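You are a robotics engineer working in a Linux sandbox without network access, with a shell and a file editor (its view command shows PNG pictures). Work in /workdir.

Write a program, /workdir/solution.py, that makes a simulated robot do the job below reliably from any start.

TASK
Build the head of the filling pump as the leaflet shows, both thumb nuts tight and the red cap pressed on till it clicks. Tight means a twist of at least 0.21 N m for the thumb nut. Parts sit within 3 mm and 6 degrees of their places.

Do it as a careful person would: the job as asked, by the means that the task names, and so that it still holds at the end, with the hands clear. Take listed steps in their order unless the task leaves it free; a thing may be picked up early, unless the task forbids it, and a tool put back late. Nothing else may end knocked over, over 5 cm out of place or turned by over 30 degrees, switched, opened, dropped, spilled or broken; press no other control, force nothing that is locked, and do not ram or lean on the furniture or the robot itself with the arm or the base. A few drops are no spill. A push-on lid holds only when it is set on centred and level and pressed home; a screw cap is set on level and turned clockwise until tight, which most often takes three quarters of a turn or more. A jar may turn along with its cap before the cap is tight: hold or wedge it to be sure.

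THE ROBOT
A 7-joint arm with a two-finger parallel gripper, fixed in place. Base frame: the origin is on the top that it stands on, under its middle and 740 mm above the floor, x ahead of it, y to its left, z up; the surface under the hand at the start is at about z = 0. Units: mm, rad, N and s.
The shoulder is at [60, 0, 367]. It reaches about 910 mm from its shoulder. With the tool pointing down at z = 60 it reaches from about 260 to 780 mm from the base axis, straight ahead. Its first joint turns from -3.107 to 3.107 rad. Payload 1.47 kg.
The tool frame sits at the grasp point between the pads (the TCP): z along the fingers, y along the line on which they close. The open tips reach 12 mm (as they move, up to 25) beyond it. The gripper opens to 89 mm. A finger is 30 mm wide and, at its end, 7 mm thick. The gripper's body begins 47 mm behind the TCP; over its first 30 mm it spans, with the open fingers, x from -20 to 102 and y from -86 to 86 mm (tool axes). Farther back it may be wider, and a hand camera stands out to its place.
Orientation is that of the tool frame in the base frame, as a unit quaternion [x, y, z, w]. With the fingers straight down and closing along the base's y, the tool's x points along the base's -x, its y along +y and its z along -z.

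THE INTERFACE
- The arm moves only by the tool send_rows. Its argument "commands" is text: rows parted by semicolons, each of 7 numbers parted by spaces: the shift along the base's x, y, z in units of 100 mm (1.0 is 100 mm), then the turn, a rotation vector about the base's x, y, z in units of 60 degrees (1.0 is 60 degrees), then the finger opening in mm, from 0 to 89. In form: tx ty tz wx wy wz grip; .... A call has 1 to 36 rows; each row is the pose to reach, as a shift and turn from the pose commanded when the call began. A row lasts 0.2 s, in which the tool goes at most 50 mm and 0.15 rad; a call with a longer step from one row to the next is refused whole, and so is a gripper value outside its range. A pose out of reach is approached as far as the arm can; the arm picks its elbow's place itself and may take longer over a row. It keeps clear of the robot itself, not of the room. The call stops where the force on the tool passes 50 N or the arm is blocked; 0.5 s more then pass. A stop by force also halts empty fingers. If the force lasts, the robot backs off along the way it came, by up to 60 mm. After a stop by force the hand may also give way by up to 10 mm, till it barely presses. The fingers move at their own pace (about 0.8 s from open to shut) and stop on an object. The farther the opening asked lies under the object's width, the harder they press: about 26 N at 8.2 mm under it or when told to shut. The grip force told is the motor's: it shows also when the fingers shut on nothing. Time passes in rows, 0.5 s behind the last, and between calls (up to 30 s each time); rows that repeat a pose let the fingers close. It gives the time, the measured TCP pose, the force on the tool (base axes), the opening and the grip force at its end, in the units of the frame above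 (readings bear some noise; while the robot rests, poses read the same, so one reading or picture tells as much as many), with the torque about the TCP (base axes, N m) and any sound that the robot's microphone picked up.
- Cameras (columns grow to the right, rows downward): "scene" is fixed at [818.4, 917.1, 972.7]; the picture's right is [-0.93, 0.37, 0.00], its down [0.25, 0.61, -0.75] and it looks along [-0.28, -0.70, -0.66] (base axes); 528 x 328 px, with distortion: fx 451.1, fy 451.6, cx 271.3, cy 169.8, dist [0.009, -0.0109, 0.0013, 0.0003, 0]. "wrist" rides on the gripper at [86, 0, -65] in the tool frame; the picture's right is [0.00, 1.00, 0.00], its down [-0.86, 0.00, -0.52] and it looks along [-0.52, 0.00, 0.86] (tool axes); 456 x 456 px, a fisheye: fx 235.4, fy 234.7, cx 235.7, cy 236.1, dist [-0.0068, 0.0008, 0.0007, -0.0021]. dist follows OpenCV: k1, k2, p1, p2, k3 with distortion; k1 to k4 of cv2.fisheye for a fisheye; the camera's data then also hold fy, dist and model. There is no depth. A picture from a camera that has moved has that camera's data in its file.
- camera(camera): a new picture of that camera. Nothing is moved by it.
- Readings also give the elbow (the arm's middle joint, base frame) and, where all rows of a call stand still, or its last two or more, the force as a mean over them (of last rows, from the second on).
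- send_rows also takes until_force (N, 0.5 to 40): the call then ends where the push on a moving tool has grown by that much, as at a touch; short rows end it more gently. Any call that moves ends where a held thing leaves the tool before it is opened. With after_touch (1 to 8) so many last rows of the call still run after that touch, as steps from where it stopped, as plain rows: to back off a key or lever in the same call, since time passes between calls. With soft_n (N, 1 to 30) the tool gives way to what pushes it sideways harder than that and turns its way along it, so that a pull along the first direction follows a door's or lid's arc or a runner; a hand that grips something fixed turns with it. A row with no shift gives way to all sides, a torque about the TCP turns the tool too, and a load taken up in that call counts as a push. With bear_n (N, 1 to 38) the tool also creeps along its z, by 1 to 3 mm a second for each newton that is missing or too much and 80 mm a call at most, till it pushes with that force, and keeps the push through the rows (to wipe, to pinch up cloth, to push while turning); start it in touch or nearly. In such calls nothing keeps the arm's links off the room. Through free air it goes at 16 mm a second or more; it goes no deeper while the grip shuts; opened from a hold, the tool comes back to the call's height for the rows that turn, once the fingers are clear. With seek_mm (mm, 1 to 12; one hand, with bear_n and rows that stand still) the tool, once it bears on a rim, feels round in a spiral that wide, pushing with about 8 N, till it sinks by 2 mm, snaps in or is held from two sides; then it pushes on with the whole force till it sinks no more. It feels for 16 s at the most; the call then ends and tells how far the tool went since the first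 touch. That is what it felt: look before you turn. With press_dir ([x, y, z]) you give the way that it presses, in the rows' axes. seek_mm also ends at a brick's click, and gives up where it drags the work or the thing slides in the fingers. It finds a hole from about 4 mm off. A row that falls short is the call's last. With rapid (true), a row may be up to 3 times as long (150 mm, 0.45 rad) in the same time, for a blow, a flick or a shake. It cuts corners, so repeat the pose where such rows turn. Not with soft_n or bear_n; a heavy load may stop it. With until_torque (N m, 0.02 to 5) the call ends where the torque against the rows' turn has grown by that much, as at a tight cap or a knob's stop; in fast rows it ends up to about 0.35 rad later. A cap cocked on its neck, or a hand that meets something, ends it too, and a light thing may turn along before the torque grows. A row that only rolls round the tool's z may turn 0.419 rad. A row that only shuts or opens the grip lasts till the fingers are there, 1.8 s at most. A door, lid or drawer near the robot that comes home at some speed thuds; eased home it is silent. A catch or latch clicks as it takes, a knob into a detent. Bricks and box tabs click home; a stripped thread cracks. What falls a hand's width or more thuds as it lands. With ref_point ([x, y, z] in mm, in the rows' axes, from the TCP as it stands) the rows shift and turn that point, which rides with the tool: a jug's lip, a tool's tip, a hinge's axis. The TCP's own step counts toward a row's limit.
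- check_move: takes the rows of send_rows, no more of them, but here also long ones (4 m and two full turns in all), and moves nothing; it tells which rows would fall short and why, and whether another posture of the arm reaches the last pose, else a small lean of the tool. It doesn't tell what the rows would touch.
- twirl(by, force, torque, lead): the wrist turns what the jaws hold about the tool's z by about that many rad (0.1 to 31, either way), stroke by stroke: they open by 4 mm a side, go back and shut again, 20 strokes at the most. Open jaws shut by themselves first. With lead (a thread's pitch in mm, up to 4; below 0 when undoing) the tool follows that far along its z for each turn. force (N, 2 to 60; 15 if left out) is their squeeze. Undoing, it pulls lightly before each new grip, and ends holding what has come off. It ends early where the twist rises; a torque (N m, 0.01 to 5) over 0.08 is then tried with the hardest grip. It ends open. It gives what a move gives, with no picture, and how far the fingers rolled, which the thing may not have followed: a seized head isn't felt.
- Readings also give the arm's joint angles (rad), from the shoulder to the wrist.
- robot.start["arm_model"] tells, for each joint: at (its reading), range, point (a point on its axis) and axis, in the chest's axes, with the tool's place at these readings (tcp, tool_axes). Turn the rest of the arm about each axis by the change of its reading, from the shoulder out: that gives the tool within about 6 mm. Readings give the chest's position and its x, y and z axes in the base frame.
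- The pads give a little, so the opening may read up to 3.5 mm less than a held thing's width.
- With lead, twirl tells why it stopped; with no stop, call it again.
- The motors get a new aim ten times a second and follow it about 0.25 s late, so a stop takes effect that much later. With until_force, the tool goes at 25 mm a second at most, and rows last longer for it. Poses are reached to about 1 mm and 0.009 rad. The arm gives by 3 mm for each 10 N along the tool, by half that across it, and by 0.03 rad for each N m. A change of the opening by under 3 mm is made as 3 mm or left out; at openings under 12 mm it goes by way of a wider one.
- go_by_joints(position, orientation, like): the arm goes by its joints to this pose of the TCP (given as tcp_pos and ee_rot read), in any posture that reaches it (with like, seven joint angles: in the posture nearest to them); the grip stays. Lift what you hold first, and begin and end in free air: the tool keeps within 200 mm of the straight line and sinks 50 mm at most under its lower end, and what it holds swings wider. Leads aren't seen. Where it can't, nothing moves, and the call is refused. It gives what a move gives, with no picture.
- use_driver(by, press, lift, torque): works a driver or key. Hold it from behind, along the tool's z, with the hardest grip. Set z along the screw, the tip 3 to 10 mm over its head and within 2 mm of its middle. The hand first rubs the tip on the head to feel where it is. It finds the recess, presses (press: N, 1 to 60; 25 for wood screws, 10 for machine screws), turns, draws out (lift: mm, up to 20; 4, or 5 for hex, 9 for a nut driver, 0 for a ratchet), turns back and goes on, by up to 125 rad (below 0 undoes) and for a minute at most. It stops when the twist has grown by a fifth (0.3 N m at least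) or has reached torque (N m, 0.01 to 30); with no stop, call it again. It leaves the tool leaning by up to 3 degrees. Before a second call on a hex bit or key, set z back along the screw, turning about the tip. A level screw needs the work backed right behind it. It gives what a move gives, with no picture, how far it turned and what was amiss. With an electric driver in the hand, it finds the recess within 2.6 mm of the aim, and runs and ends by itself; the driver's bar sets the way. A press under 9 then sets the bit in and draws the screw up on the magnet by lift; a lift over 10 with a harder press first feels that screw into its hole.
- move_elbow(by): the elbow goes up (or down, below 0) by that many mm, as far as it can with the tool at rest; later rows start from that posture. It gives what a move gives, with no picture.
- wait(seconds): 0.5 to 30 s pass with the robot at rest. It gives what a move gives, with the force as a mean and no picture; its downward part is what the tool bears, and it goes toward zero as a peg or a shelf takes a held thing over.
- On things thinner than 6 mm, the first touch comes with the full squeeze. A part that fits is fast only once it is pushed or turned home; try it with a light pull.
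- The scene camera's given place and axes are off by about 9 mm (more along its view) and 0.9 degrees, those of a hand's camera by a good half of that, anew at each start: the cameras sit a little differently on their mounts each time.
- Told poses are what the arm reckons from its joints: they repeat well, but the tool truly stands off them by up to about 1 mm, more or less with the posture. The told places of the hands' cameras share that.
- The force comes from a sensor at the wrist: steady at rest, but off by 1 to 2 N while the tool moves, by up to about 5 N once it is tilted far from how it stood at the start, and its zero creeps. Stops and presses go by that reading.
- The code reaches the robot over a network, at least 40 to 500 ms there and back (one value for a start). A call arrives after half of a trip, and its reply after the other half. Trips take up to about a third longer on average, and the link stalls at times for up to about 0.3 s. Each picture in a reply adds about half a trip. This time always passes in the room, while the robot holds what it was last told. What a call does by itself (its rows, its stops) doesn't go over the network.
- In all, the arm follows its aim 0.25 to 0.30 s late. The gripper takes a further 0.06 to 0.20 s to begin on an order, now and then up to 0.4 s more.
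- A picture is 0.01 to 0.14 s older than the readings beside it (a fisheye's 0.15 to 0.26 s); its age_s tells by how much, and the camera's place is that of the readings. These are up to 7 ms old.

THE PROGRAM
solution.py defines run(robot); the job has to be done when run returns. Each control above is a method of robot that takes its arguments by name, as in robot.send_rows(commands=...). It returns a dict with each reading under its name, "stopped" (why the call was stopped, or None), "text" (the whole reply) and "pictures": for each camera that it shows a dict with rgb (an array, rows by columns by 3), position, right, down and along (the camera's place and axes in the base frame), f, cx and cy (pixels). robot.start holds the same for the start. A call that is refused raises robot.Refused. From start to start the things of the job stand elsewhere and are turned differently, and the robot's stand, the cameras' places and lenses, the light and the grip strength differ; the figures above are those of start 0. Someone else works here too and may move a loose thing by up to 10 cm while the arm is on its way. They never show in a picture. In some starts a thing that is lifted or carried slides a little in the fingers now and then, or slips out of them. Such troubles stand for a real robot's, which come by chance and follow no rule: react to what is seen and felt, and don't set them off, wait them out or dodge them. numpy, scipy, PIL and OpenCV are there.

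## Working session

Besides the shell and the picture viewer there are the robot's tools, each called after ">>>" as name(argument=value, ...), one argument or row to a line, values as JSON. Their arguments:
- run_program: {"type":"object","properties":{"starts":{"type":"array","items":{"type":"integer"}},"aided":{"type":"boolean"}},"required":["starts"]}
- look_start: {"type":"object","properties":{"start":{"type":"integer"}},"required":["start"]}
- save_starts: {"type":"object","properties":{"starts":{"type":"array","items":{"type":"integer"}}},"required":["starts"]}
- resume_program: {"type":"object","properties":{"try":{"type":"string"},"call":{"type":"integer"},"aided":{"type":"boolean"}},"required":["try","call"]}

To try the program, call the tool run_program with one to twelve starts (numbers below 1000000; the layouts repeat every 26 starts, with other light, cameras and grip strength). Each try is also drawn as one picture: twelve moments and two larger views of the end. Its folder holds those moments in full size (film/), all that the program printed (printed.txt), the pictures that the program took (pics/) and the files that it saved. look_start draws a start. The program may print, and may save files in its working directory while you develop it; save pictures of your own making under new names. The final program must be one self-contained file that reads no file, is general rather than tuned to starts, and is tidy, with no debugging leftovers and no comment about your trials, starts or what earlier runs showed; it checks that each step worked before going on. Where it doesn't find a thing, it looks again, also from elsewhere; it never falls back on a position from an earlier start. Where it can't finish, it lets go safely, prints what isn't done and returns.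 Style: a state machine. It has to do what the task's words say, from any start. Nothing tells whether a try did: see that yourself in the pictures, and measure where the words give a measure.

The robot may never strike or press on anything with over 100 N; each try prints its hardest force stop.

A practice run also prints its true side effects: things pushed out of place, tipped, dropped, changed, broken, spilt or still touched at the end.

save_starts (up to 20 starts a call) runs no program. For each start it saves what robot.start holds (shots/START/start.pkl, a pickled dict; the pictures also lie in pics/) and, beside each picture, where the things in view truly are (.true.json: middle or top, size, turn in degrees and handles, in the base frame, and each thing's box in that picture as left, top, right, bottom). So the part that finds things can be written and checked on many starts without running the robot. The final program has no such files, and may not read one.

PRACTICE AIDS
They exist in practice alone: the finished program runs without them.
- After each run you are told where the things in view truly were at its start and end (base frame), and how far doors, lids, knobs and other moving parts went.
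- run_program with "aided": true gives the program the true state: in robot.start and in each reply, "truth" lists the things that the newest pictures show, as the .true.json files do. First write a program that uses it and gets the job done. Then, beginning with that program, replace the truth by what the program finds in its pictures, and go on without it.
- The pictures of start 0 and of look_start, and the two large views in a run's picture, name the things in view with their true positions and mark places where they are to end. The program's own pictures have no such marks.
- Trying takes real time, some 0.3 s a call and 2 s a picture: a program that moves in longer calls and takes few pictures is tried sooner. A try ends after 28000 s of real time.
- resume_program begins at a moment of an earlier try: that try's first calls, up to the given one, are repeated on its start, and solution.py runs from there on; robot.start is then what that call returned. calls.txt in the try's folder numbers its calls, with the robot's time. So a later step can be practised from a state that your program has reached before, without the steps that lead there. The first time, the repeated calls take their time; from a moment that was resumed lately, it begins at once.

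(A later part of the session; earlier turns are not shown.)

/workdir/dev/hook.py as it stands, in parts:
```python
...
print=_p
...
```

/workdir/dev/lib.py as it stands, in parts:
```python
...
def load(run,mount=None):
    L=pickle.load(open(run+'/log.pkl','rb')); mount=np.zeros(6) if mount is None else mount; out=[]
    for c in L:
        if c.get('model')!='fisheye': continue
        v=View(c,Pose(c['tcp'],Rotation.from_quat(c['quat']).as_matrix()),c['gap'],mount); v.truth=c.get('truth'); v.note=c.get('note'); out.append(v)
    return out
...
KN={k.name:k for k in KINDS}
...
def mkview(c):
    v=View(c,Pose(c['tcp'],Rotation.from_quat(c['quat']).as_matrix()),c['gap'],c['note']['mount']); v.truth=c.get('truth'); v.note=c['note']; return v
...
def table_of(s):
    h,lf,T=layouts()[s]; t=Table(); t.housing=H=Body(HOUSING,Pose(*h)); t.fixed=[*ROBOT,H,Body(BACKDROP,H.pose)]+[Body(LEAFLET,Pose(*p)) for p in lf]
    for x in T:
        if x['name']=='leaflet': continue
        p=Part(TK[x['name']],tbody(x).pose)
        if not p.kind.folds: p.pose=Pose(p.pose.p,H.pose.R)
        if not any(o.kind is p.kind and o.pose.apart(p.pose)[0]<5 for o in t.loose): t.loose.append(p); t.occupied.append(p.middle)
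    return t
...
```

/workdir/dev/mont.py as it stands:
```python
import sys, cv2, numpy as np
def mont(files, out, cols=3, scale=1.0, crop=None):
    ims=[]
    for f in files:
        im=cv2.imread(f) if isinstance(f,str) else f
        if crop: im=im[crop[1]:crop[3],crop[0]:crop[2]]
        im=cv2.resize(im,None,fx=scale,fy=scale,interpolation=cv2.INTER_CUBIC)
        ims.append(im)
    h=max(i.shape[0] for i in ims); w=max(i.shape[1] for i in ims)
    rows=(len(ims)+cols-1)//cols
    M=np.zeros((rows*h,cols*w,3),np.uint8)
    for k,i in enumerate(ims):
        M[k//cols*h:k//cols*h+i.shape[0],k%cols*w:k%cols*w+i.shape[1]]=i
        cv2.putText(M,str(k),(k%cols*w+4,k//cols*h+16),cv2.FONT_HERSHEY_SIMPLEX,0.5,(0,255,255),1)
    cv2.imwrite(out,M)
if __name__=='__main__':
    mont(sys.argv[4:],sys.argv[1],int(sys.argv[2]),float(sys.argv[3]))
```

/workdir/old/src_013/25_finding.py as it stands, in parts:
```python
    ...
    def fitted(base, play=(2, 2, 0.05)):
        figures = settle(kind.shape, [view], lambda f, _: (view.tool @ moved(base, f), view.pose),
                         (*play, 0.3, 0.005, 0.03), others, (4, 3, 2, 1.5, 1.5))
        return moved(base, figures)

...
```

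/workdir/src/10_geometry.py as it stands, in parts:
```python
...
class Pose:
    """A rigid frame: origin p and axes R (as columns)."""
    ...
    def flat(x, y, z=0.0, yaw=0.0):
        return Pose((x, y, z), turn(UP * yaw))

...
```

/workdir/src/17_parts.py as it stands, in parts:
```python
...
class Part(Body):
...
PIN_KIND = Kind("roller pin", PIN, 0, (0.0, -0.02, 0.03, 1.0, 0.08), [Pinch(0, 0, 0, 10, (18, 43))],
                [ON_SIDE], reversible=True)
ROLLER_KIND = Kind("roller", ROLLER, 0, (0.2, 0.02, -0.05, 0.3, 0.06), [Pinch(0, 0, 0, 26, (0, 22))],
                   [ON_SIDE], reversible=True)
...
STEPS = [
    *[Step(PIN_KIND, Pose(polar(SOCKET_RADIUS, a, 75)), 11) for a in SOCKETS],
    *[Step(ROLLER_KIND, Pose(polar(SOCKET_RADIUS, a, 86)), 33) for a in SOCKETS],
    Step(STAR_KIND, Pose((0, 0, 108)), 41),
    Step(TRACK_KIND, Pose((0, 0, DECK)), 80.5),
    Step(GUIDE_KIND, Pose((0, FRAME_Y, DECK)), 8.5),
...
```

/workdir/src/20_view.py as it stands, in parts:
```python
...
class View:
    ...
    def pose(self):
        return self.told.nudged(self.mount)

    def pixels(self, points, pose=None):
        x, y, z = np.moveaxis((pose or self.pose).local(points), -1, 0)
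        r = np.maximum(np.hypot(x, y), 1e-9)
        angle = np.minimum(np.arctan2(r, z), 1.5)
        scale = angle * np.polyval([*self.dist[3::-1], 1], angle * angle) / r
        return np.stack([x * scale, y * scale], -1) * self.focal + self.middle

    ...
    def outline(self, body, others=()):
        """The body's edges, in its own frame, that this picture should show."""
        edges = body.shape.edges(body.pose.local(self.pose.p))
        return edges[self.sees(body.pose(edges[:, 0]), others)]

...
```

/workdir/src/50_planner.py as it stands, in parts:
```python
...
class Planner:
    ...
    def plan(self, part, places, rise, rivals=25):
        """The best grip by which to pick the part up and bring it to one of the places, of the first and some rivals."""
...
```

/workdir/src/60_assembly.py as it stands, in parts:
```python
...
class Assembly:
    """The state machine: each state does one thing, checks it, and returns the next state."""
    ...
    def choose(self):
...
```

```bash
cd /workdir && grep -v " pic " runs/016_start81/trace.txt | cut -c1-200 | awk '$1>=195 && $1<=312' | grep -v "stopped in row" | head -90; grep -v " pic " runs/016_start81/trace.txt | cut -c1-200 | tail -28
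```

```text
196  353    hold rotor star d [0.34 -0.29 0.10] [0.0 -0.0 -1.2] s 0.23 ('true-est', '[0.5 -0.4 -0.2]', 'tilt', 0)
201  361    send_rows until=6 soft_=2 [361.8 361.2 181.4] F [-0.9 -1.3 2.4] T [-0.060 0.000 0.000] gap 23.7 24.0    
202  362    send_rows until=6 soft_=2 [361.9 361.0 180.3] F [-0.8 -1.5 2.6] T [-0.080 0.040 0.000] gap 23.7 23.1    
206  367    hold rotor star d [-0.85 0.27 -0.36] [0.0 -0.0 1.5] s 0.18 ('true-est', '[-0.2 0.4 -0.4]', 'tilt', 0)
211  375    send_rows until=6 soft_=2 [360.6 359.5 179.5] F [0.5 0.1 -0.2] T [0.030 -0.010 0.010] gap 23.2 22.4    
214  379    hold rotor star d [-0.44 -0.17 -0.20] [-0.0 0.0 0.5] s 0.21 ('true-est', '[-0.1 0.3 -0.4]', 'tilt', 0)
219  387    send_rows until=6 soft_=2 [362.1 360.2 180.1] F [-0.3 -0.1 -0.2] T [0.000 -0.040 0.010] gap 23.2 22.1    
222  391    hold rotor star d [-0.09 0.10 -0.06] [0.0 0.0 -0.6] s 0.14 ('true-est', '[-0.0 0.3 -0.3]', 'tilt', 0)
227  405    send_rows until=6 soft_=2 [360.0 362.3 180.5] F [0.5 -1.1 1.2] T [-0.030 -0.070 0.030] gap 23.2 22.7    
228  406    send_rows until=6 soft_=2 [360.1 362.0 180.2] F [0.3 -1.3 2.4] T [-0.060 -0.030 0.030] gap 23.2 22.0    
232  411    hold rotor star d [-0.49 -0.22 -0.27] [0.0 -0.0 0.5] s 0.20 ('true-est', '[0.4 0.9 -0.7]', 'tilt', 0)
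237  419    send_rows until=6 soft_=2 [363.5 364.2 181.5] F [-0.8 -1.0 3.8] T [-0.070 0.070 0.010] gap 23.2 22.2    
238  420    send_rows until=6 soft_=2 [363.8 364.7 181.0] F [-0.2 -0.7 5.9] T [-0.090 0.080 0.020] gap 23.2 22.1    
239  421    send_rows until=6 soft_=2 [363.8 365.0 181.0] F [-1.7 -0.6 8.1] T [-0.120 0.160 0.010] gap 23.2 22.7    
240  421    hold rotor star d [-0.23 -0.04 -0.09] [0.0 -0.0 -1.5] s 0.25 ('true-est', '[0.8 1.3 -0.2]', 'tilt', 4)
245  427    send_rows until=6 soft_=2 [361.0 359.3 179.7] F [0.3 0.3 0.0] T [0.050 -0.020 0.010] gap 23.2 22.3    
248  432    hold rotor star d [-0.37 0.41 -0.10] [-0.0 -0.0 1.0] s 0.15 ('true-est', '[1.2 0.7 -0.7]', 'tilt', 0)
253  439    send_rows until=6 soft_=2 [362.1 362.4 179.6] F [-1.1 -0.8 0.6] T [0.000 -0.010 0.000] gap 23.2 22.0    
259  446    hold rotor star d [-0.08 -0.24 -0.03] [-0.0 0.0 0.2] s 0.15 ('true-est', '[0.5 0.8 -0.8]', 'tilt', 0)
264  454    send_rows until=6 soft_=2 [361.8 361.1 178.5] F [0.0 -0.4 -0.5] T [0.040 0.020 0.010] gap 23.2 22.1    
267  458    hold rotor star d [0.01 -0.41 0.05] [0.0 -0.0 -1.8] s 0.18 ('true-est', '[0.8 0.8 -0.9]', 'tilt', 0)
272  466    send_rows until=6 soft_=2 [365.0 365.4 181.1] F [-0.7 -1.0 3.5] T [-0.060 0.040 0.010] gap 23.2 22.6    
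273  467    send_rows until=6 soft_=2 [365.6 366.2 181.0] F [-0.5 -1.5 6.2] T [-0.090 0.080 0.020] gap 23.2 22.6    
274  467    hold rotor star d [-0.14 -0.12 -0.07] [0.0 0.0 -0.5] s 0.24 ('true-est', '[0.8 1.2 -1.0]', 'tilt', 2)
279  474    send_rows until=6 soft_=2 [360.6 358.6 179.8] F [0.4 0.5 0.8] T [0.050 -0.030 0.000] gap 23.2 22.2    
282  478    hold rotor star d [0.35 -0.02 0.08] [-0.0 0.0 0.2] s 0.15 ('true-est', '[0.6 0.9 -0.8]', 'tilt', 0)
284  483 Setback: the rotor star does not go in
284  483    cpu 11
284  483 == park 6 tcp [360 361 215]
286  487 == set_down 6 tcp [201 512 129]
289  502 == lose 6 tcp [202 513 33]
291  508 Setback: the rotor star slipped out
291  508 == seek 6 tcp [202 513 205]
294  512    add rotor star [207 487 9] zaxis [-0.0 -0.0 -1.0] b 0.84
294  512 == choose 6 tcp [184 445 203]
294  512 Setback: no way to take the rotor star
294  512 == seek 6 tcp [184 445 203]
297  515    add rotor star [197 481 9] zaxis [0.0 0.0 1.0] b 0.88
297  515 == choose 6 tcp [190 426 203]
297  515 == approach 6 tcp [190 426 203]
297  515    rotor star [196.6 481.3 9.0] cost 2.04 tilt 0 tips [-0.0 -11.5 10.0] w 24 ways 1 1 q [1.27 0.41 0.04 2.13 -0.03 0.60 -1.76]
300  522    follow rotor star True [0.8 1.3 0.0] s 0.79
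301  527 == grasp 6 tcp [193 483 35]
302  527    follow rotor star True [0.6 0.5 -0.0] s 0.77
304  531 == carry 6 tcp [193 482 129]
305  531    hold rotor star d [0.31 0.40 -0.13] [0.0 0.0 -0.1] s 0.75 ('true-est', '[-9.1 4.6 -0.4]', 'tilt', 0)
307  535 == insert 6 tcp [361 360 214]
309  537    hold rotor star d [1.21 -0.21 0.24] [0.0 0.0 -0.2] s 0.66 ('true-est', '[-9.8 4.6 -0.6]', 'tilt', 0)
457 1095 == choose 12 tcp [356 285 213]
457 1095 == approach 12 tcp [356 285 213]
457 1095    red cap [296.8 54.1 10.0] cost 2.33 tilt 0 tips [0.0 0.0 4.5] w 22 ways 1 1 q [0.00 -0.28 0.30 3.04 0.22 0.38 0.08]
460 1104    follow red cap True [0.9 -1.4 0.0] s 0.87
461 1108 == grasp 12 tcp [299 53 30]
462 1108    follow red cap True [0.8 0.2 -0.0] s 0.74
466 1114 == carry 12 tcp [299 52 125]
467 1114    hold red cap d [-0.01 0.50 0.02] [-0.0 0.0 0.0] s 0.50 ('true-est', '[-0.5 -0.3 0.1]', 'tilt', 0)
469 1118 == insert 12 tcp [356 352 210]
471 1119    hold red cap d [-1.07 0.22 -0.26] [0.0 0.0 0.0] s 0.52 ('true-est', '[0.7 -0.8 -1.0]', 'tilt', 0)
475 1124    send_rows until=6 soft_=2 [357.1 350.9 177.6] F [0.5 -0.6 0.7] T [0.090 0.070 0.030] gap 21.6 22.4    
476 1126    send_rows until=4 soft_=2 [357.3 351.0 175.4] F [-0.1 -0.4 1.3] T [0.010 0.070 0.030] gap 21.6 23.0 stopped in row 7:    
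476 1126 == press 12 tcp [357 351 175]
476 1126    ended off goal (housing axes) red cap [0.41 0.23 9.84] ang 0.2 toolx [-0.3 1.0 0.0]
477 1130 == release 12 tcp [357 351 164]
477 1130    ended off goal (housing axes) red cap [0.49 -0.26 -1.96] ang 0.5 toolx [-0.3 1.0 0.0]
479 1134 == verify 12 tcp [357 350 204]
480 1134    seat 1 [0.27 0.76 0.73 0.64 0.26 0.23 0.18] h 10.1
482 1138    seat 2 [0.50 0.77 0.79 0.59 0.53 0.41 0.31] h 10.0
484 1144    seat 3 [0.41 0.80 0.80 0.62 0.44 0.33 0.23] h 10.0
484 1144 == push_home 12 tcp [364 321 300]
490 1159    send_rows until=35.0 [356.9 350.6 179.7] F [-8.0 -9.4 29.2] T [-0.210 0.330 0.040] gap 0.0 22.1  snap  
491 1161 Setback: the cap took a second push
491 1161 == verify 12 tcp [356 349 229]
492 1161    seat 1 [0.79 0.79 0.78 0.69 0.28 0.26 0.20] h 0.0
492 1161 == choose 13 tcp [356 349 229]
492 1161 == finish 13 tcp [356 349 229]
493 1164 The pump head is built.
```

```bash
cd /workdir && export OMP_NUM_THREADS=1 && grep -n -E "star| pic " runs/016_start81/trace.txt | awk '$2<200' | cut -c1-170 | grep -B1 -A1 star | head -50
```

```text
11: 20   32   pic 8
20: 20   32    add rotor star [242 685 9] zaxis [0.0 0.0 1.0] b 0.51
24: 20   32    loose [('curved track', '[169 306]'), ('roller', '[247 347]'), ('pin block', '[420 569]'), ('roller pin', '[410 531]'), ('roller pin', '[420 569]'), ('roll
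```

```bash
cd /workdir && export OMP_NUM_THREADS=1 && awk '$1>=178 && $1<=197' runs/016_start81/trace.txt | cut -c1-170; grep -h " add " runs/016_*/trace.txt | awk '$1<30' | sed -E 's/^ *[0-9]+ +[0-9]+ +add //; s/\[.*\] b//' | sort | awk '{k=$1" "$2; if($2 ~ /^0/) k=$1; a[k]=a[k]" "$NF} END{for(k in a) print k,a[k]}'
```

```text
178  331 == grasp 6 tcp [239 687 35]
179  331   pic 35
179  331    follow rotor star True [0.6 0.4 0.0] s 0.78
183  337 == carry 6 tcp [239 686 129]
184  337   pic 36
184  337    hold rotor star d [-0.36 1.53 -0.43] [-0.0 0.0 0.3] s 0.74 ('true-est', '[1.1 -0.6 0.3]', 'tilt', 0)
186  341 == insert 6 tcp [361 361 215]
188  343   pic 37
188  343    hold rotor star d [0.85 0.44 0.34] [0.0 0.0 -2.2] s 0.37 ('true-est', '[0.8 -0.6 0.1]', 'tilt', 0)
192  348    send_rows until=6 soft_=2 [360.7 360.3 180.8] F [-0.7 -1.5 2.2] T [-0.040 0.010 0.010] gap 23.7 24.2    
193  349    send_rows until=6 soft_=2 [360.7 360.0 180.4] F [-0.4 -1.5 2.3] T [-0.060 0.060 0.010] gap 23.7 23.5    
194  352    send_rows until=6 soft_=2 [360.5 359.7 153.9] F [0.1 -1.4 0.6] T [-0.010 0.040 0.020] gap 23.7 23.4 stopped in row 12:   
195  353    send_rows until=6 soft_=2 [360.4 359.7 153.9] F [-0.3 -0.9 0.6] T [-0.010 0.000 0.010] gap 23.7 23.6 stopped in row 3:    
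196  353   pic 38
196  353    hold rotor star d [0.34 -0.29 0.10] [0.0 -0.0 -1.2] s 0.23 ('true-est', '[0.5 -0.4 -0.2]', 'tilt', 0)
red cap  0.54 0.55 0.56 0.56 0.58 0.60 0.65 0.66 0.66 0.70 0.72
rotor star  0.34 0.39 0.47 0.48 0.51 0.53 0.53 0.54 0.57 0.58 0.60
pin block  0.62 0.62 0.69 0.71 0.72 0.72 0.73 0.73 0.73 0.76 0.79
tube guide  0.40 0.42 0.42 0.44 0.44 0.46 0.49 0.49 0.52 0.53 0.59
roller  0.37 0.38 0.42 0.45 0.47 0.51 0.52 0.52 0.56 0.57 0.57 0.57 0.58 0.59 0.60 0.61 0.62 0.63 0.63 0.63 0.64 0.64 0.64 0.65 0.67 0.68 0.68 0.68 0.68 0.68 0.68 0.69 0.75
thumb nut  0.36 0.38 0.39 0.39 0.40 0.40 0.41 0.44 0.45 0.45 0.47 0.47 0.49 0.51 0.52 0.53 0.53 0.55 0.57 0.58 0.58
cover  0.35 0.40 0.41 0.43 0.44 0.47 0.47 0.47 0.48 0.50 0.55
curved track  0.59 0.68 0.69 0.72 0.73 0.73 0.73 0.78 0.79 0.80 0.80
```

```bash
cd /workdir && export OMP_NUM_THREADS=1 && cat > dev/t25.py <<'EOF'
exec(open('dev/lib.py').read())
ims=[]; cache={}
for a in sys.argv[1:]:
  run,ii=a.split(':')
  if run not in cache: cache[run]=[c for c in pickle.load(open('runs/'+run+'/log.pkl','rb')) if c.get('model')=='fisheye']
  for i in ii.split(','):
    v=mkview(cache[run][int(i)]); n=v.note
    P=v.tool@Pose(*n['hold']) if n['hold'] else Pose(*n['part']); b=Part(KN[n['kind']],P)
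    w=80 if b.shape.radius>25 else 40
    c=v.pixels(b.middle).astype(int); lo=np.clip(c-[w,w],0,456-2*w); z=240/(2*w)*1.5
    im=cv2.resize(v.rgb[lo[1]:lo[1]+2*w,lo[0]:lo[0]+2*w,::-1].astype(np.uint8),None,fx=z,fy=z,interpolation=cv2.INTER_CUBIC)
    for p in (v.pixels(b.pose(v.outline(b,[])[:,0]))-lo+0.5)*z-0.5: cv2.circle(im,(int(round(p[0])),int(round(p[1]))),1,(0,255,255),-1)
    ims.append(im)
mont(ims,'v/a.png',4,1.0)
EOF
python dev/t25.py 016_start81:36,37,38,39
```

```text
(no output)
```

View /workdir/v/a.png

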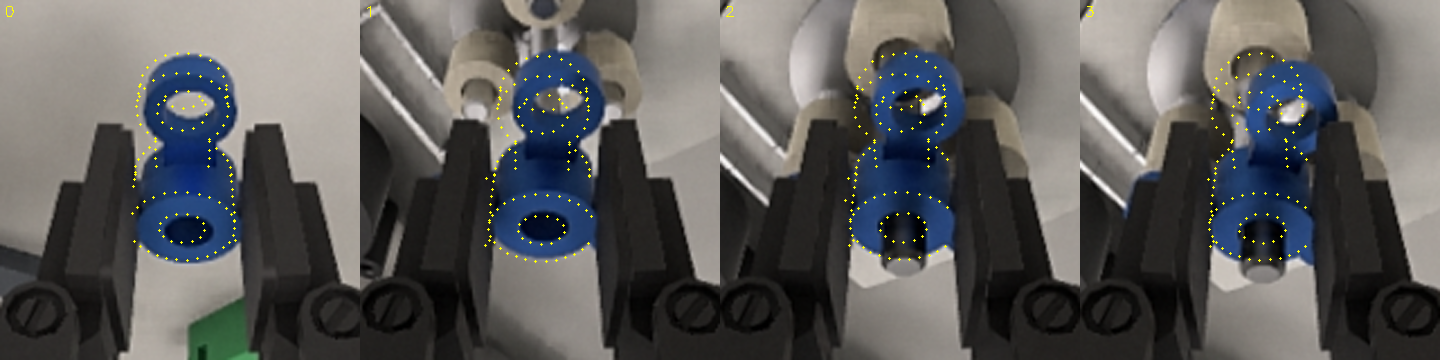

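```bash
cd /workdir && export OMP_NUM_THREADS=1 && cat > dev/t38.py <<'EOF'
exec(open('dev/lib.py').read())
import resource,json
from PIL import Image
def pic(run,n):
    d=json.load(open(f'runs/{run}/pics/{n}_wrist.json')); d['rgb']=np.array(Image.open(f'runs/{run}/pics/{n}_wrist.png').convert('RGB')); return d
ims=[pic('016_start94',n)['rgb'][:,:,::-1].copy() for n in [x.split('/')[-1][:3] for x in sorted(glob.glob('runs/016_start94/pics/*wrist.png'))][-9:]]
mont(ims,'v/a.png',3,0.9)
a=Assembly(_Rb); a.table=t=table_of(16)
for st in STEPS[:5]:
    t.fitted.append(Part(st.kind,t.housing.pose@st.seat))
t.loose=[p for p in t.loose if p.kind not in (PIN_KIND,ROLLER_KIND)]
for rest in ROLLER_KIND.rests:
    p=Part(ROLLER_KIND,Pose.flat(204,172,0,0.5)@rest); t.loose.append(p); t0=time.time()
    print(a.choose().__name__,a.plan and a.plan.cost,time.time()-t0,resource.getrusage(0).ru_maxrss//1024,flush=True)
    if p in t.loose: t.loose.remove(p)
EOF
timeout 500 python dev/t38.py
```

```text
approach 2.0375813909173734 14.976508140563965 126
Setback: no way to take the roller
seek None 11.434616088867188 126
```

View /workdir/v/a.png

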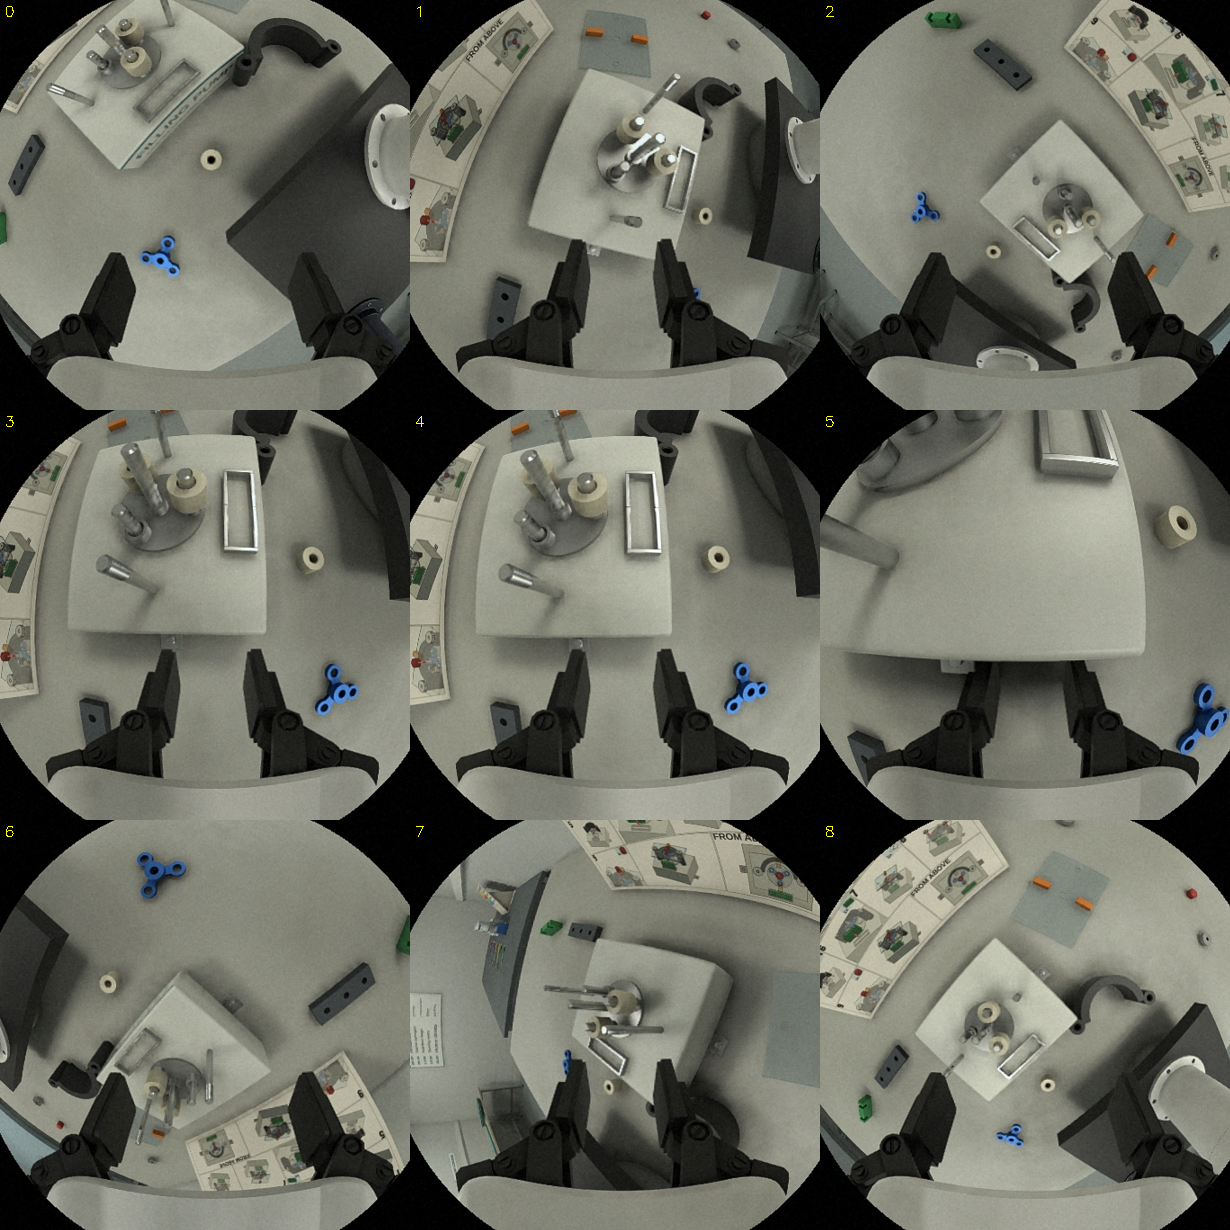

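```bash
cd /workdir && wc -l src/*.py && cat src/00_head.py src/10_geometry.py src/15_shapes.py
```

```text
   10 src/00_head.py
  232 src/10_geometry.py
   67 src/15_shapes.py
  103 src/17_parts.py
  173 src/20_view.py
  110 src/25_finding.py
   69 src/30_kinematics.py
   78 src/40_arm.py
  209 src/50_planner.py
  121 src/55_table.py
  440 src/60_assembly.py
 1612 total
import collections
import contextlib
import functools
import itertools

import cv2
import numpy as np
from scipy import ndimage, optimize
from scipy.spatial.transform import Rotation

# ---------------------------------------------------------------- geometry

UP = np.array([0.0, 0.0, 1.0])


def unit(v):
    v = np.asarray(v, float)
    return v / np.maximum(np.linalg.norm(v, axis=-1, keepdims=True), 1e-9)


def wrap(angle, period=2 * np.pi):
    return (angle + period / 2) % period - period / 2


def turn(vector):
    return Rotation.from_rotvec(vector).as_matrix()


def polar(radius, angle, z=0.0):
    angle = np.asarray(angle, float)
    return np.stack([radius * np.cos(angle), radius * np.sin(angle), z + 0 * angle], -1)


class Pose:
    """A rigid frame: origin p and axes R (as columns)."""

    def __init__(self, p=(0, 0, 0), R=None):
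        self.p = np.array(p, float)
        self.R = np.eye(3) if R is None else np.array(R, float)

    @staticmethod
    def flat(x, y, z=0.0, yaw=0.0):
        return Pose((x, y, z), turn(UP * yaw))

    def __matmul__(self, other):
        return Pose(self(other.p), self.R @ other.R)

    def __call__(self, points):
        return np.asarray(points, float) @ self.R.T + self.p

    def local(self, points):
        return (np.asarray(points, float) - self.p) @ self.R

    def inverse(self):
        return Pose(-self.p @ self.R, self.R.T)

    def shifted(self, by):
        return Pose(self.p + by, self.R)

    def nudged(self, step):
        """This frame shifted by step[:3] and turned by step[3:], both in its own axes."""
        return self @ Pose(step[:3], turn(step[3:]))

    def apart(self, other):
        """Distance and angle to another frame."""
        return np.linalg.norm(self.p - other.p), Rotation.from_matrix(self.R.T @ other.R).magnitude()

    @property
    def yaw(self):
        return np.arctan2(self.R[1, 0], self.R[0, 0])

    @property
    def lean(self):
        return np.arccos(np.clip(self.R[2, 2], -1, 1))


def between(a, b, share):
    twist = Rotation.from_matrix(b.R @ a.R.T).as_rotvec()
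    return Pose(a.p + share * (b.p - a.p), turn(share * twist) @ a.R)


def strides(start, end, length, angle=0.06):
    """The frames that lead from start to end in steps of at most this length and angle."""
    count = int(np.max(np.divide(start.apart(end), (length, angle)))) + 1
    return [between(start, end, (i + 1) / count) for i in range(count)]


def spread(low, high, count):
    count = max(1, int(count))
    return low + (high - low) * (np.arange(count) + 0.5) / count


def edge_rows(points, tangents, beside):
    """Edges are rows of a point, its tangent and a small step off the solid's flank."""
    return np.stack(np.broadcast_arrays(points, tangents, beside), 1)


class Block:
    """A box between limits on the axes of a frame; `edges` names those that pictures show."""

    def __init__(self, xs, ys, zs, frame=Pose(), edges="top side foot"):
        low, high = np.sort([xs, ys, zs]).T
        self.frame = frame @ Pose((low + high) / 2)
        self.half = (high - low) / 2
        self.shown = edges.split()

    def distance(self, points):
        x, y, z = np.moveaxis(np.abs(self.frame.local(points)) - self.half, -1, 0)
        outside = np.hypot(np.hypot(np.maximum(x, 0), np.maximum(y, 0)), np.maximum(z, 0))
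        return outside + np.minimum(np.maximum(np.maximum(x, y), z), 0)

    def hides(self, points, eye):
        start, ways = self.frame.local(eye), (points - eye) @ self.frame.R + 1e-9
        a, b = (-self.half - start) / ways, (self.half - start) / ways
        enter = functools.reduce(np.maximum, np.minimum(a, b).T, 0).T
        leave = functools.reduce(np.minimum, np.maximum(a, b).T, 1).T
        return enter < leave - 0.003

    def edges(self, eye, spacing):
        rows = []
        for axis in range(3):
            steps = spread(-1, 1, 2 * self.half[axis] / spacing)
            for signs in itertools.product((-1, 1), repeat=2):
                corner = np.insert(np.array(signs, float), axis, 0)
                if eye is None or ("foot", "side", "top")[int(corner[2]) + 1] in self.shown:
                    along = np.eye(3)[axis]
                    points = self.frame((corner + steps[:, None] * along) * self.half)
                    rows.append(edge_rows(points, self.frame.R @ along, self.frame.R @ (corner * [0.8, 0.8, -0.3])))
        return rows


class Round:
    """An upright cylinder, with a bore if given, or a sector of one around the +y direction."""

    def __init__(self, x, y, radius, zs, bore=0.0, span=np.pi, edges="top side foot"):
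        self.centre = np.array([x, y, 0.0])
        self.radius, self.zs, self.bore, self.span = radius, zs, bore, span
        self.shown = edges.split()

    def distance(self, points):
        q = points - self.centre
        r = np.hypot(q[..., 0], q[..., 1])
        across = np.maximum(r - self.radius, self.bore - r) if self.bore else r - self.radius
        if self.span < np.pi:
            across = np.maximum(across, (np.abs(np.arctan2(q[..., 0], q[..., 1])) - self.span) * r)
        along = np.maximum(q[..., 2] - self.zs[1], self.zs[0] - q[..., 2])
        return np.hypot(np.maximum(across, 0), np.maximum(along, 0)) + np.minimum(np.maximum(across, along), 0)

    def hides(self, points, eye):
        start, ways = eye - self.centre, points - eye + 1e-9
        flat = (ways[..., :2] ** 2).sum(-1)
        nearest = -(ways[..., :2] @ start[:2]) / flat
        half = np.sqrt(np.maximum(nearest ** 2 + ((self.radius - 0.15) ** 2 - start[:2] @ start[:2]) / flat, 0))
        a, b = ((z - start[2]) / ways[..., 2] for z in self.zs)
        enter = np.maximum(np.maximum(nearest - half, np.minimum(a, b)), 0)
        leave = np.minimum(np.minimum(nearest + half, np.maximum(a, b)), 0.997)
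        hidden = enter < leave
        if self.bore:
            steps = np.linspace(enter[hidden], leave[hidden], 14)[1:-1, :, None]
            hidden[hidden] = self.distance(eye + steps * ways[hidden]).min(0) < -0.15
        return hidden

    def edges(self, eye, spacing):
        rows = []
        for end, z, inward in (("foot", self.zs[0], 0.3), ("top", self.zs[1], -0.3)):
            for radius, outward in ((self.radius, 0.8), (self.bore, -0.8)):
                if radius and (eye is None or end in self.shown):
                    a = np.pi / 2 + spread(-self.span, self.span, max(12, 2 * self.span * radius / spacing))
                    rows.append(edge_rows(self.centre + polar(radius, a, z), polar(1, a + np.pi / 2),
                                          polar(outward, a, inward)))
        flanks = np.pi / 2 + spread(-self.span, self.span, 6) if eye is None else self.horizon(eye)
        heights = spread(*self.zs, np.ptp(self.zs) / spacing)[:, None] * UP
        return rows + [edge_rows(self.centre + polar(self.radius, a) + heights, UP, polar(0.8, a)) for a in flanks]

    def horizon(self, eye):
        """The angles at which the flank turns away from the eye."""
        dx, dy, _ = eye - self.centre
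        half = np.arccos(min(1, self.radius / max(np.hypot(dx, dy), 1e-6)))
        if "side" not in self.shown or half < 0.5:
            return []
        return [a for a in np.arctan2(dy, dx) + np.array([-half, half]) if abs(wrap(a - np.pi / 2)) <= self.span]


class Shape:
    """A union of solids, in its own frame."""

    def __init__(self, *solids, spacing=2.5):
        self.solids, self.spacing = solids, spacing
        wires = [np.concatenate([rows[:, 0] for rows in solid.edges(None, 5.0)]) for solid in solids]
        self.wire = np.concatenate(wires)
        self.boxes = [(wire.min(0) - 1, wire.max(0) + 1) for wire in [self.wire, *wires]]
        self.middle = np.mean(self.boxes[0], axis=0)
        self.radius = np.linalg.norm(self.wire - self.middle, axis=1).max()

    def nearest(self, points, enough):
        """The least distance of the points, counted up to `enough`."""
        for solid, (low, high) in zip([None, *self.solids], self.boxes):
            x, y, z = (np.abs(points - (low + high) / 2) < (high - low) / 2 + enough).T
            near = points[x & y & z]
            if solid is None:
                points = near
            elif len(near):
                enough = min(enough, solid.distance(near).min())
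            if not len(points):
                break
        return enough

    def distance(self, points):
        return np.min([solid.distance(points) for solid in self.solids], axis=0)

    def hides(self, points, eye):
        return np.any([solid.hides(points, eye) for solid in self.solids], axis=0)

    def edges(self, eye):
        """The edges that show from the eye: not hidden, and not buried where two solids join."""
        edges = np.concatenate([rows for solid in self.solids for rows in solid.edges(eye, self.spacing)])
        edges = edges[self.distance(edges[:, 0] + edges[:, 2]) > -0.1]
        return edges[~self.hides(edges[:, 0], eye)]


class Body:
    """A shape at a place."""

    def __init__(self, shape, pose=Pose()):
        self.shape, self.pose = shape, pose

    @property
    def middle(self):
        return self.pose(self.shape.middle)

    def distance(self, points):
        return self.shape.distance(self.pose.local(points))

    def hides(self, points, eye):
        return self.shape.hides(self.pose.local(points), self.pose.local(eye))

    def clearance(self, other, enough):
        """The free distance to another body, counted up to `enough`."""
        if np.linalg.norm(self.middle - other.middle) < self.shape.radius + other.shape.radius + enough:
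            for a, b in ((self, other), (other, self)):
                enough = b.shape.nearest((b.pose.inverse() @ a.pose)(a.shape.wire), enough)
        return enough
# ---------------------------------------------------------------- what things look like

SOCKETS = np.radians([-90, 30, 150])
SOCKET_RADIUS = 26.0
STUDS = (-66.0, 66.0)
FRAME_Y = -64.0
DECK = 70.0
DISC = 76.0
COVER_TOP = 6.0
NUT_WIDTH = 28.5
SIDES = (-1, 1)

CASE = Block((-98.7, 98.7), (-83.6, 83.6), (0, DECK), edges="top")
CASE_CORNERS = np.array([(x, y, 0) for x in (-100, 100) for y in (-85, 85)])
HOUSING = Shape(
    CASE,
    Block((-121, 121), (-13, 13), (0, 7), edges=""),
    Round(0, 0, 37, (DECK, DISC), edges="top"),
    *[Round(*polar(SOCKET_RADIUS, a)[:2], 8.5, (DISC, 86), bore=5.3, edges="top side") for a in SOCKETS],
    Round(0, 0, 5, (DISC, 149), edges="side"),
    *[Round(x, 0, 3.6, (DECK, 150.5), edges="top side") for x in STUDS],
    *[Block((-38.3, 38.3), (FRAME_Y + 9.5 * s, FRAME_Y + 12.5 * s), (DECK, 78.5), edges="top") for s in SIDES],
    *[Block((35.3 * s, 38.3 * s), (FRAME_Y - 12.5, FRAME_Y + 12.5), (DECK, 78.5), edges="top") for s in SIDES],
    spacing=4.0)
LEAFLET = Shape(Block((-210, 210), (0, 326), (-2, 0), Pose((0, -95.5, 1), turn([0.95, 0, 0])), edges="top"),
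                spacing=10.0)
BACKDROP = Shape(Block((-900, 900), (390, 400), (0, 900)))
STAND = Shape(Block((-135, 140), (-130, 215), (75, 100)), Round(0, 40, 120, (0, 75)), Round(-95, 175, 65, (100, 900)))
COLUMN = Shape(Round(60, 0, 88, (100, 430)))
ROBOT = [Body(STAND), Body(COLUMN)]

PIN_HOLES = (-40.0, 0.0, 40.0)
PIN_FOOT = 4.0
PIN_BLOCK = Shape(Block((-60, 60), (-18, 18), (0, 16)), spacing=4.0)
PIN = Shape(Round(0, 0, 5, (1, 43)), Round(0, 0, 4, (0, 44), edges="top foot"), spacing=2.0)
ROLLER = Shape(Round(0, 0, 13, (0, 22), bore=5.2))
STAR = Shape(Round(0, 0, 12, (0, 18), bore=5.2),
             *[Round(*polar(SOCKET_RADIUS, a)[:2], 9.6, (0, 8), bore=5.2) for a in SOCKETS],
             *[Block((9, 19), (-6, 6), (0, 8), Pose.flat(0, 0, 0, a), edges="top foot") for a in SOCKETS])
TRACK = Shape(Round(0, 0, 57, (0, 58), bore=43, span=np.pi / 2),
              *[Round(x, 0, 12, (0, 58), bore=4.6) for x in STUDS], spacing=4.0)
GUIDE = Shape(Block((-35, 35), (-9, 9), (0, 22)), Block((-18.2, 18.2), (-9, 9), (22, 42), edges="top side"),
              *[Block((26 * s, 35 * s), (-9, 9), (22, 42), edges="top side") for s in SIDES])
LUGS = Shape(*[Block((-6, 6), (27 * s, 55 * s), (6, 20)) for s in SIDES])
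COVER = Shape(Block((-84, 84), (-60, 60), (0, COVER_TOP), edges="top"), *LUGS.solids, spacing=4.0)
NUT = Shape(Round(0, 0, 14.5, (6, 16), bore=3.6), Round(0, 0, 8, (0, 6), bore=3.6, edges="side foot"))
CAP = Shape(Round(0, 0, 11, (0, 16.5), edges="top side foot"), Round(0, 0, 8.5, (16.5, 20), edges="top"))


def fingertip(gap):
    """How far the fingertips reach beyond the TCP at an opening."""
    return np.sqrt(55 ** 2 - ((gap - 18) / 2) ** 2) - 30.0


PALM = [Block((-29, 29), (-55, 55), (-80, -45)), Block((-42, 42), (-56, 56), (-165, -78)),
        Block((-62, -34), (-22, 22), (-129, -84)), Block((-49, 49), (-49, 49), (-250, -165))]
CAMERA = [Block((70, 118), (-21, 21), (-111, -62)), Block((37, 104), (-16, 16), (-144, -91))]


@functools.cache
def hand_at(gap, camera=True):
    """The hand in the tool's frame, opened by a whole number of millimetres."""
    pad, tip = gap / 2, fingertip(gap)
    steps = ((15.5, 7, tip - 10, tip), (16, 14, tip - 42, tip - 10), (15, 28, tip - 54, tip - 42),
             (15, 41, tip - 66, tip - 54), (15, min(52, 88 - pad), -95, tip - 66))
    fingers = [Block((-x, x), (pad * s, (pad + thick) * s), zs) for x, thick, *zs in steps for s in SIDES]
    return Shape(*fingers, *PALM, *CAMERA * camera)
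```

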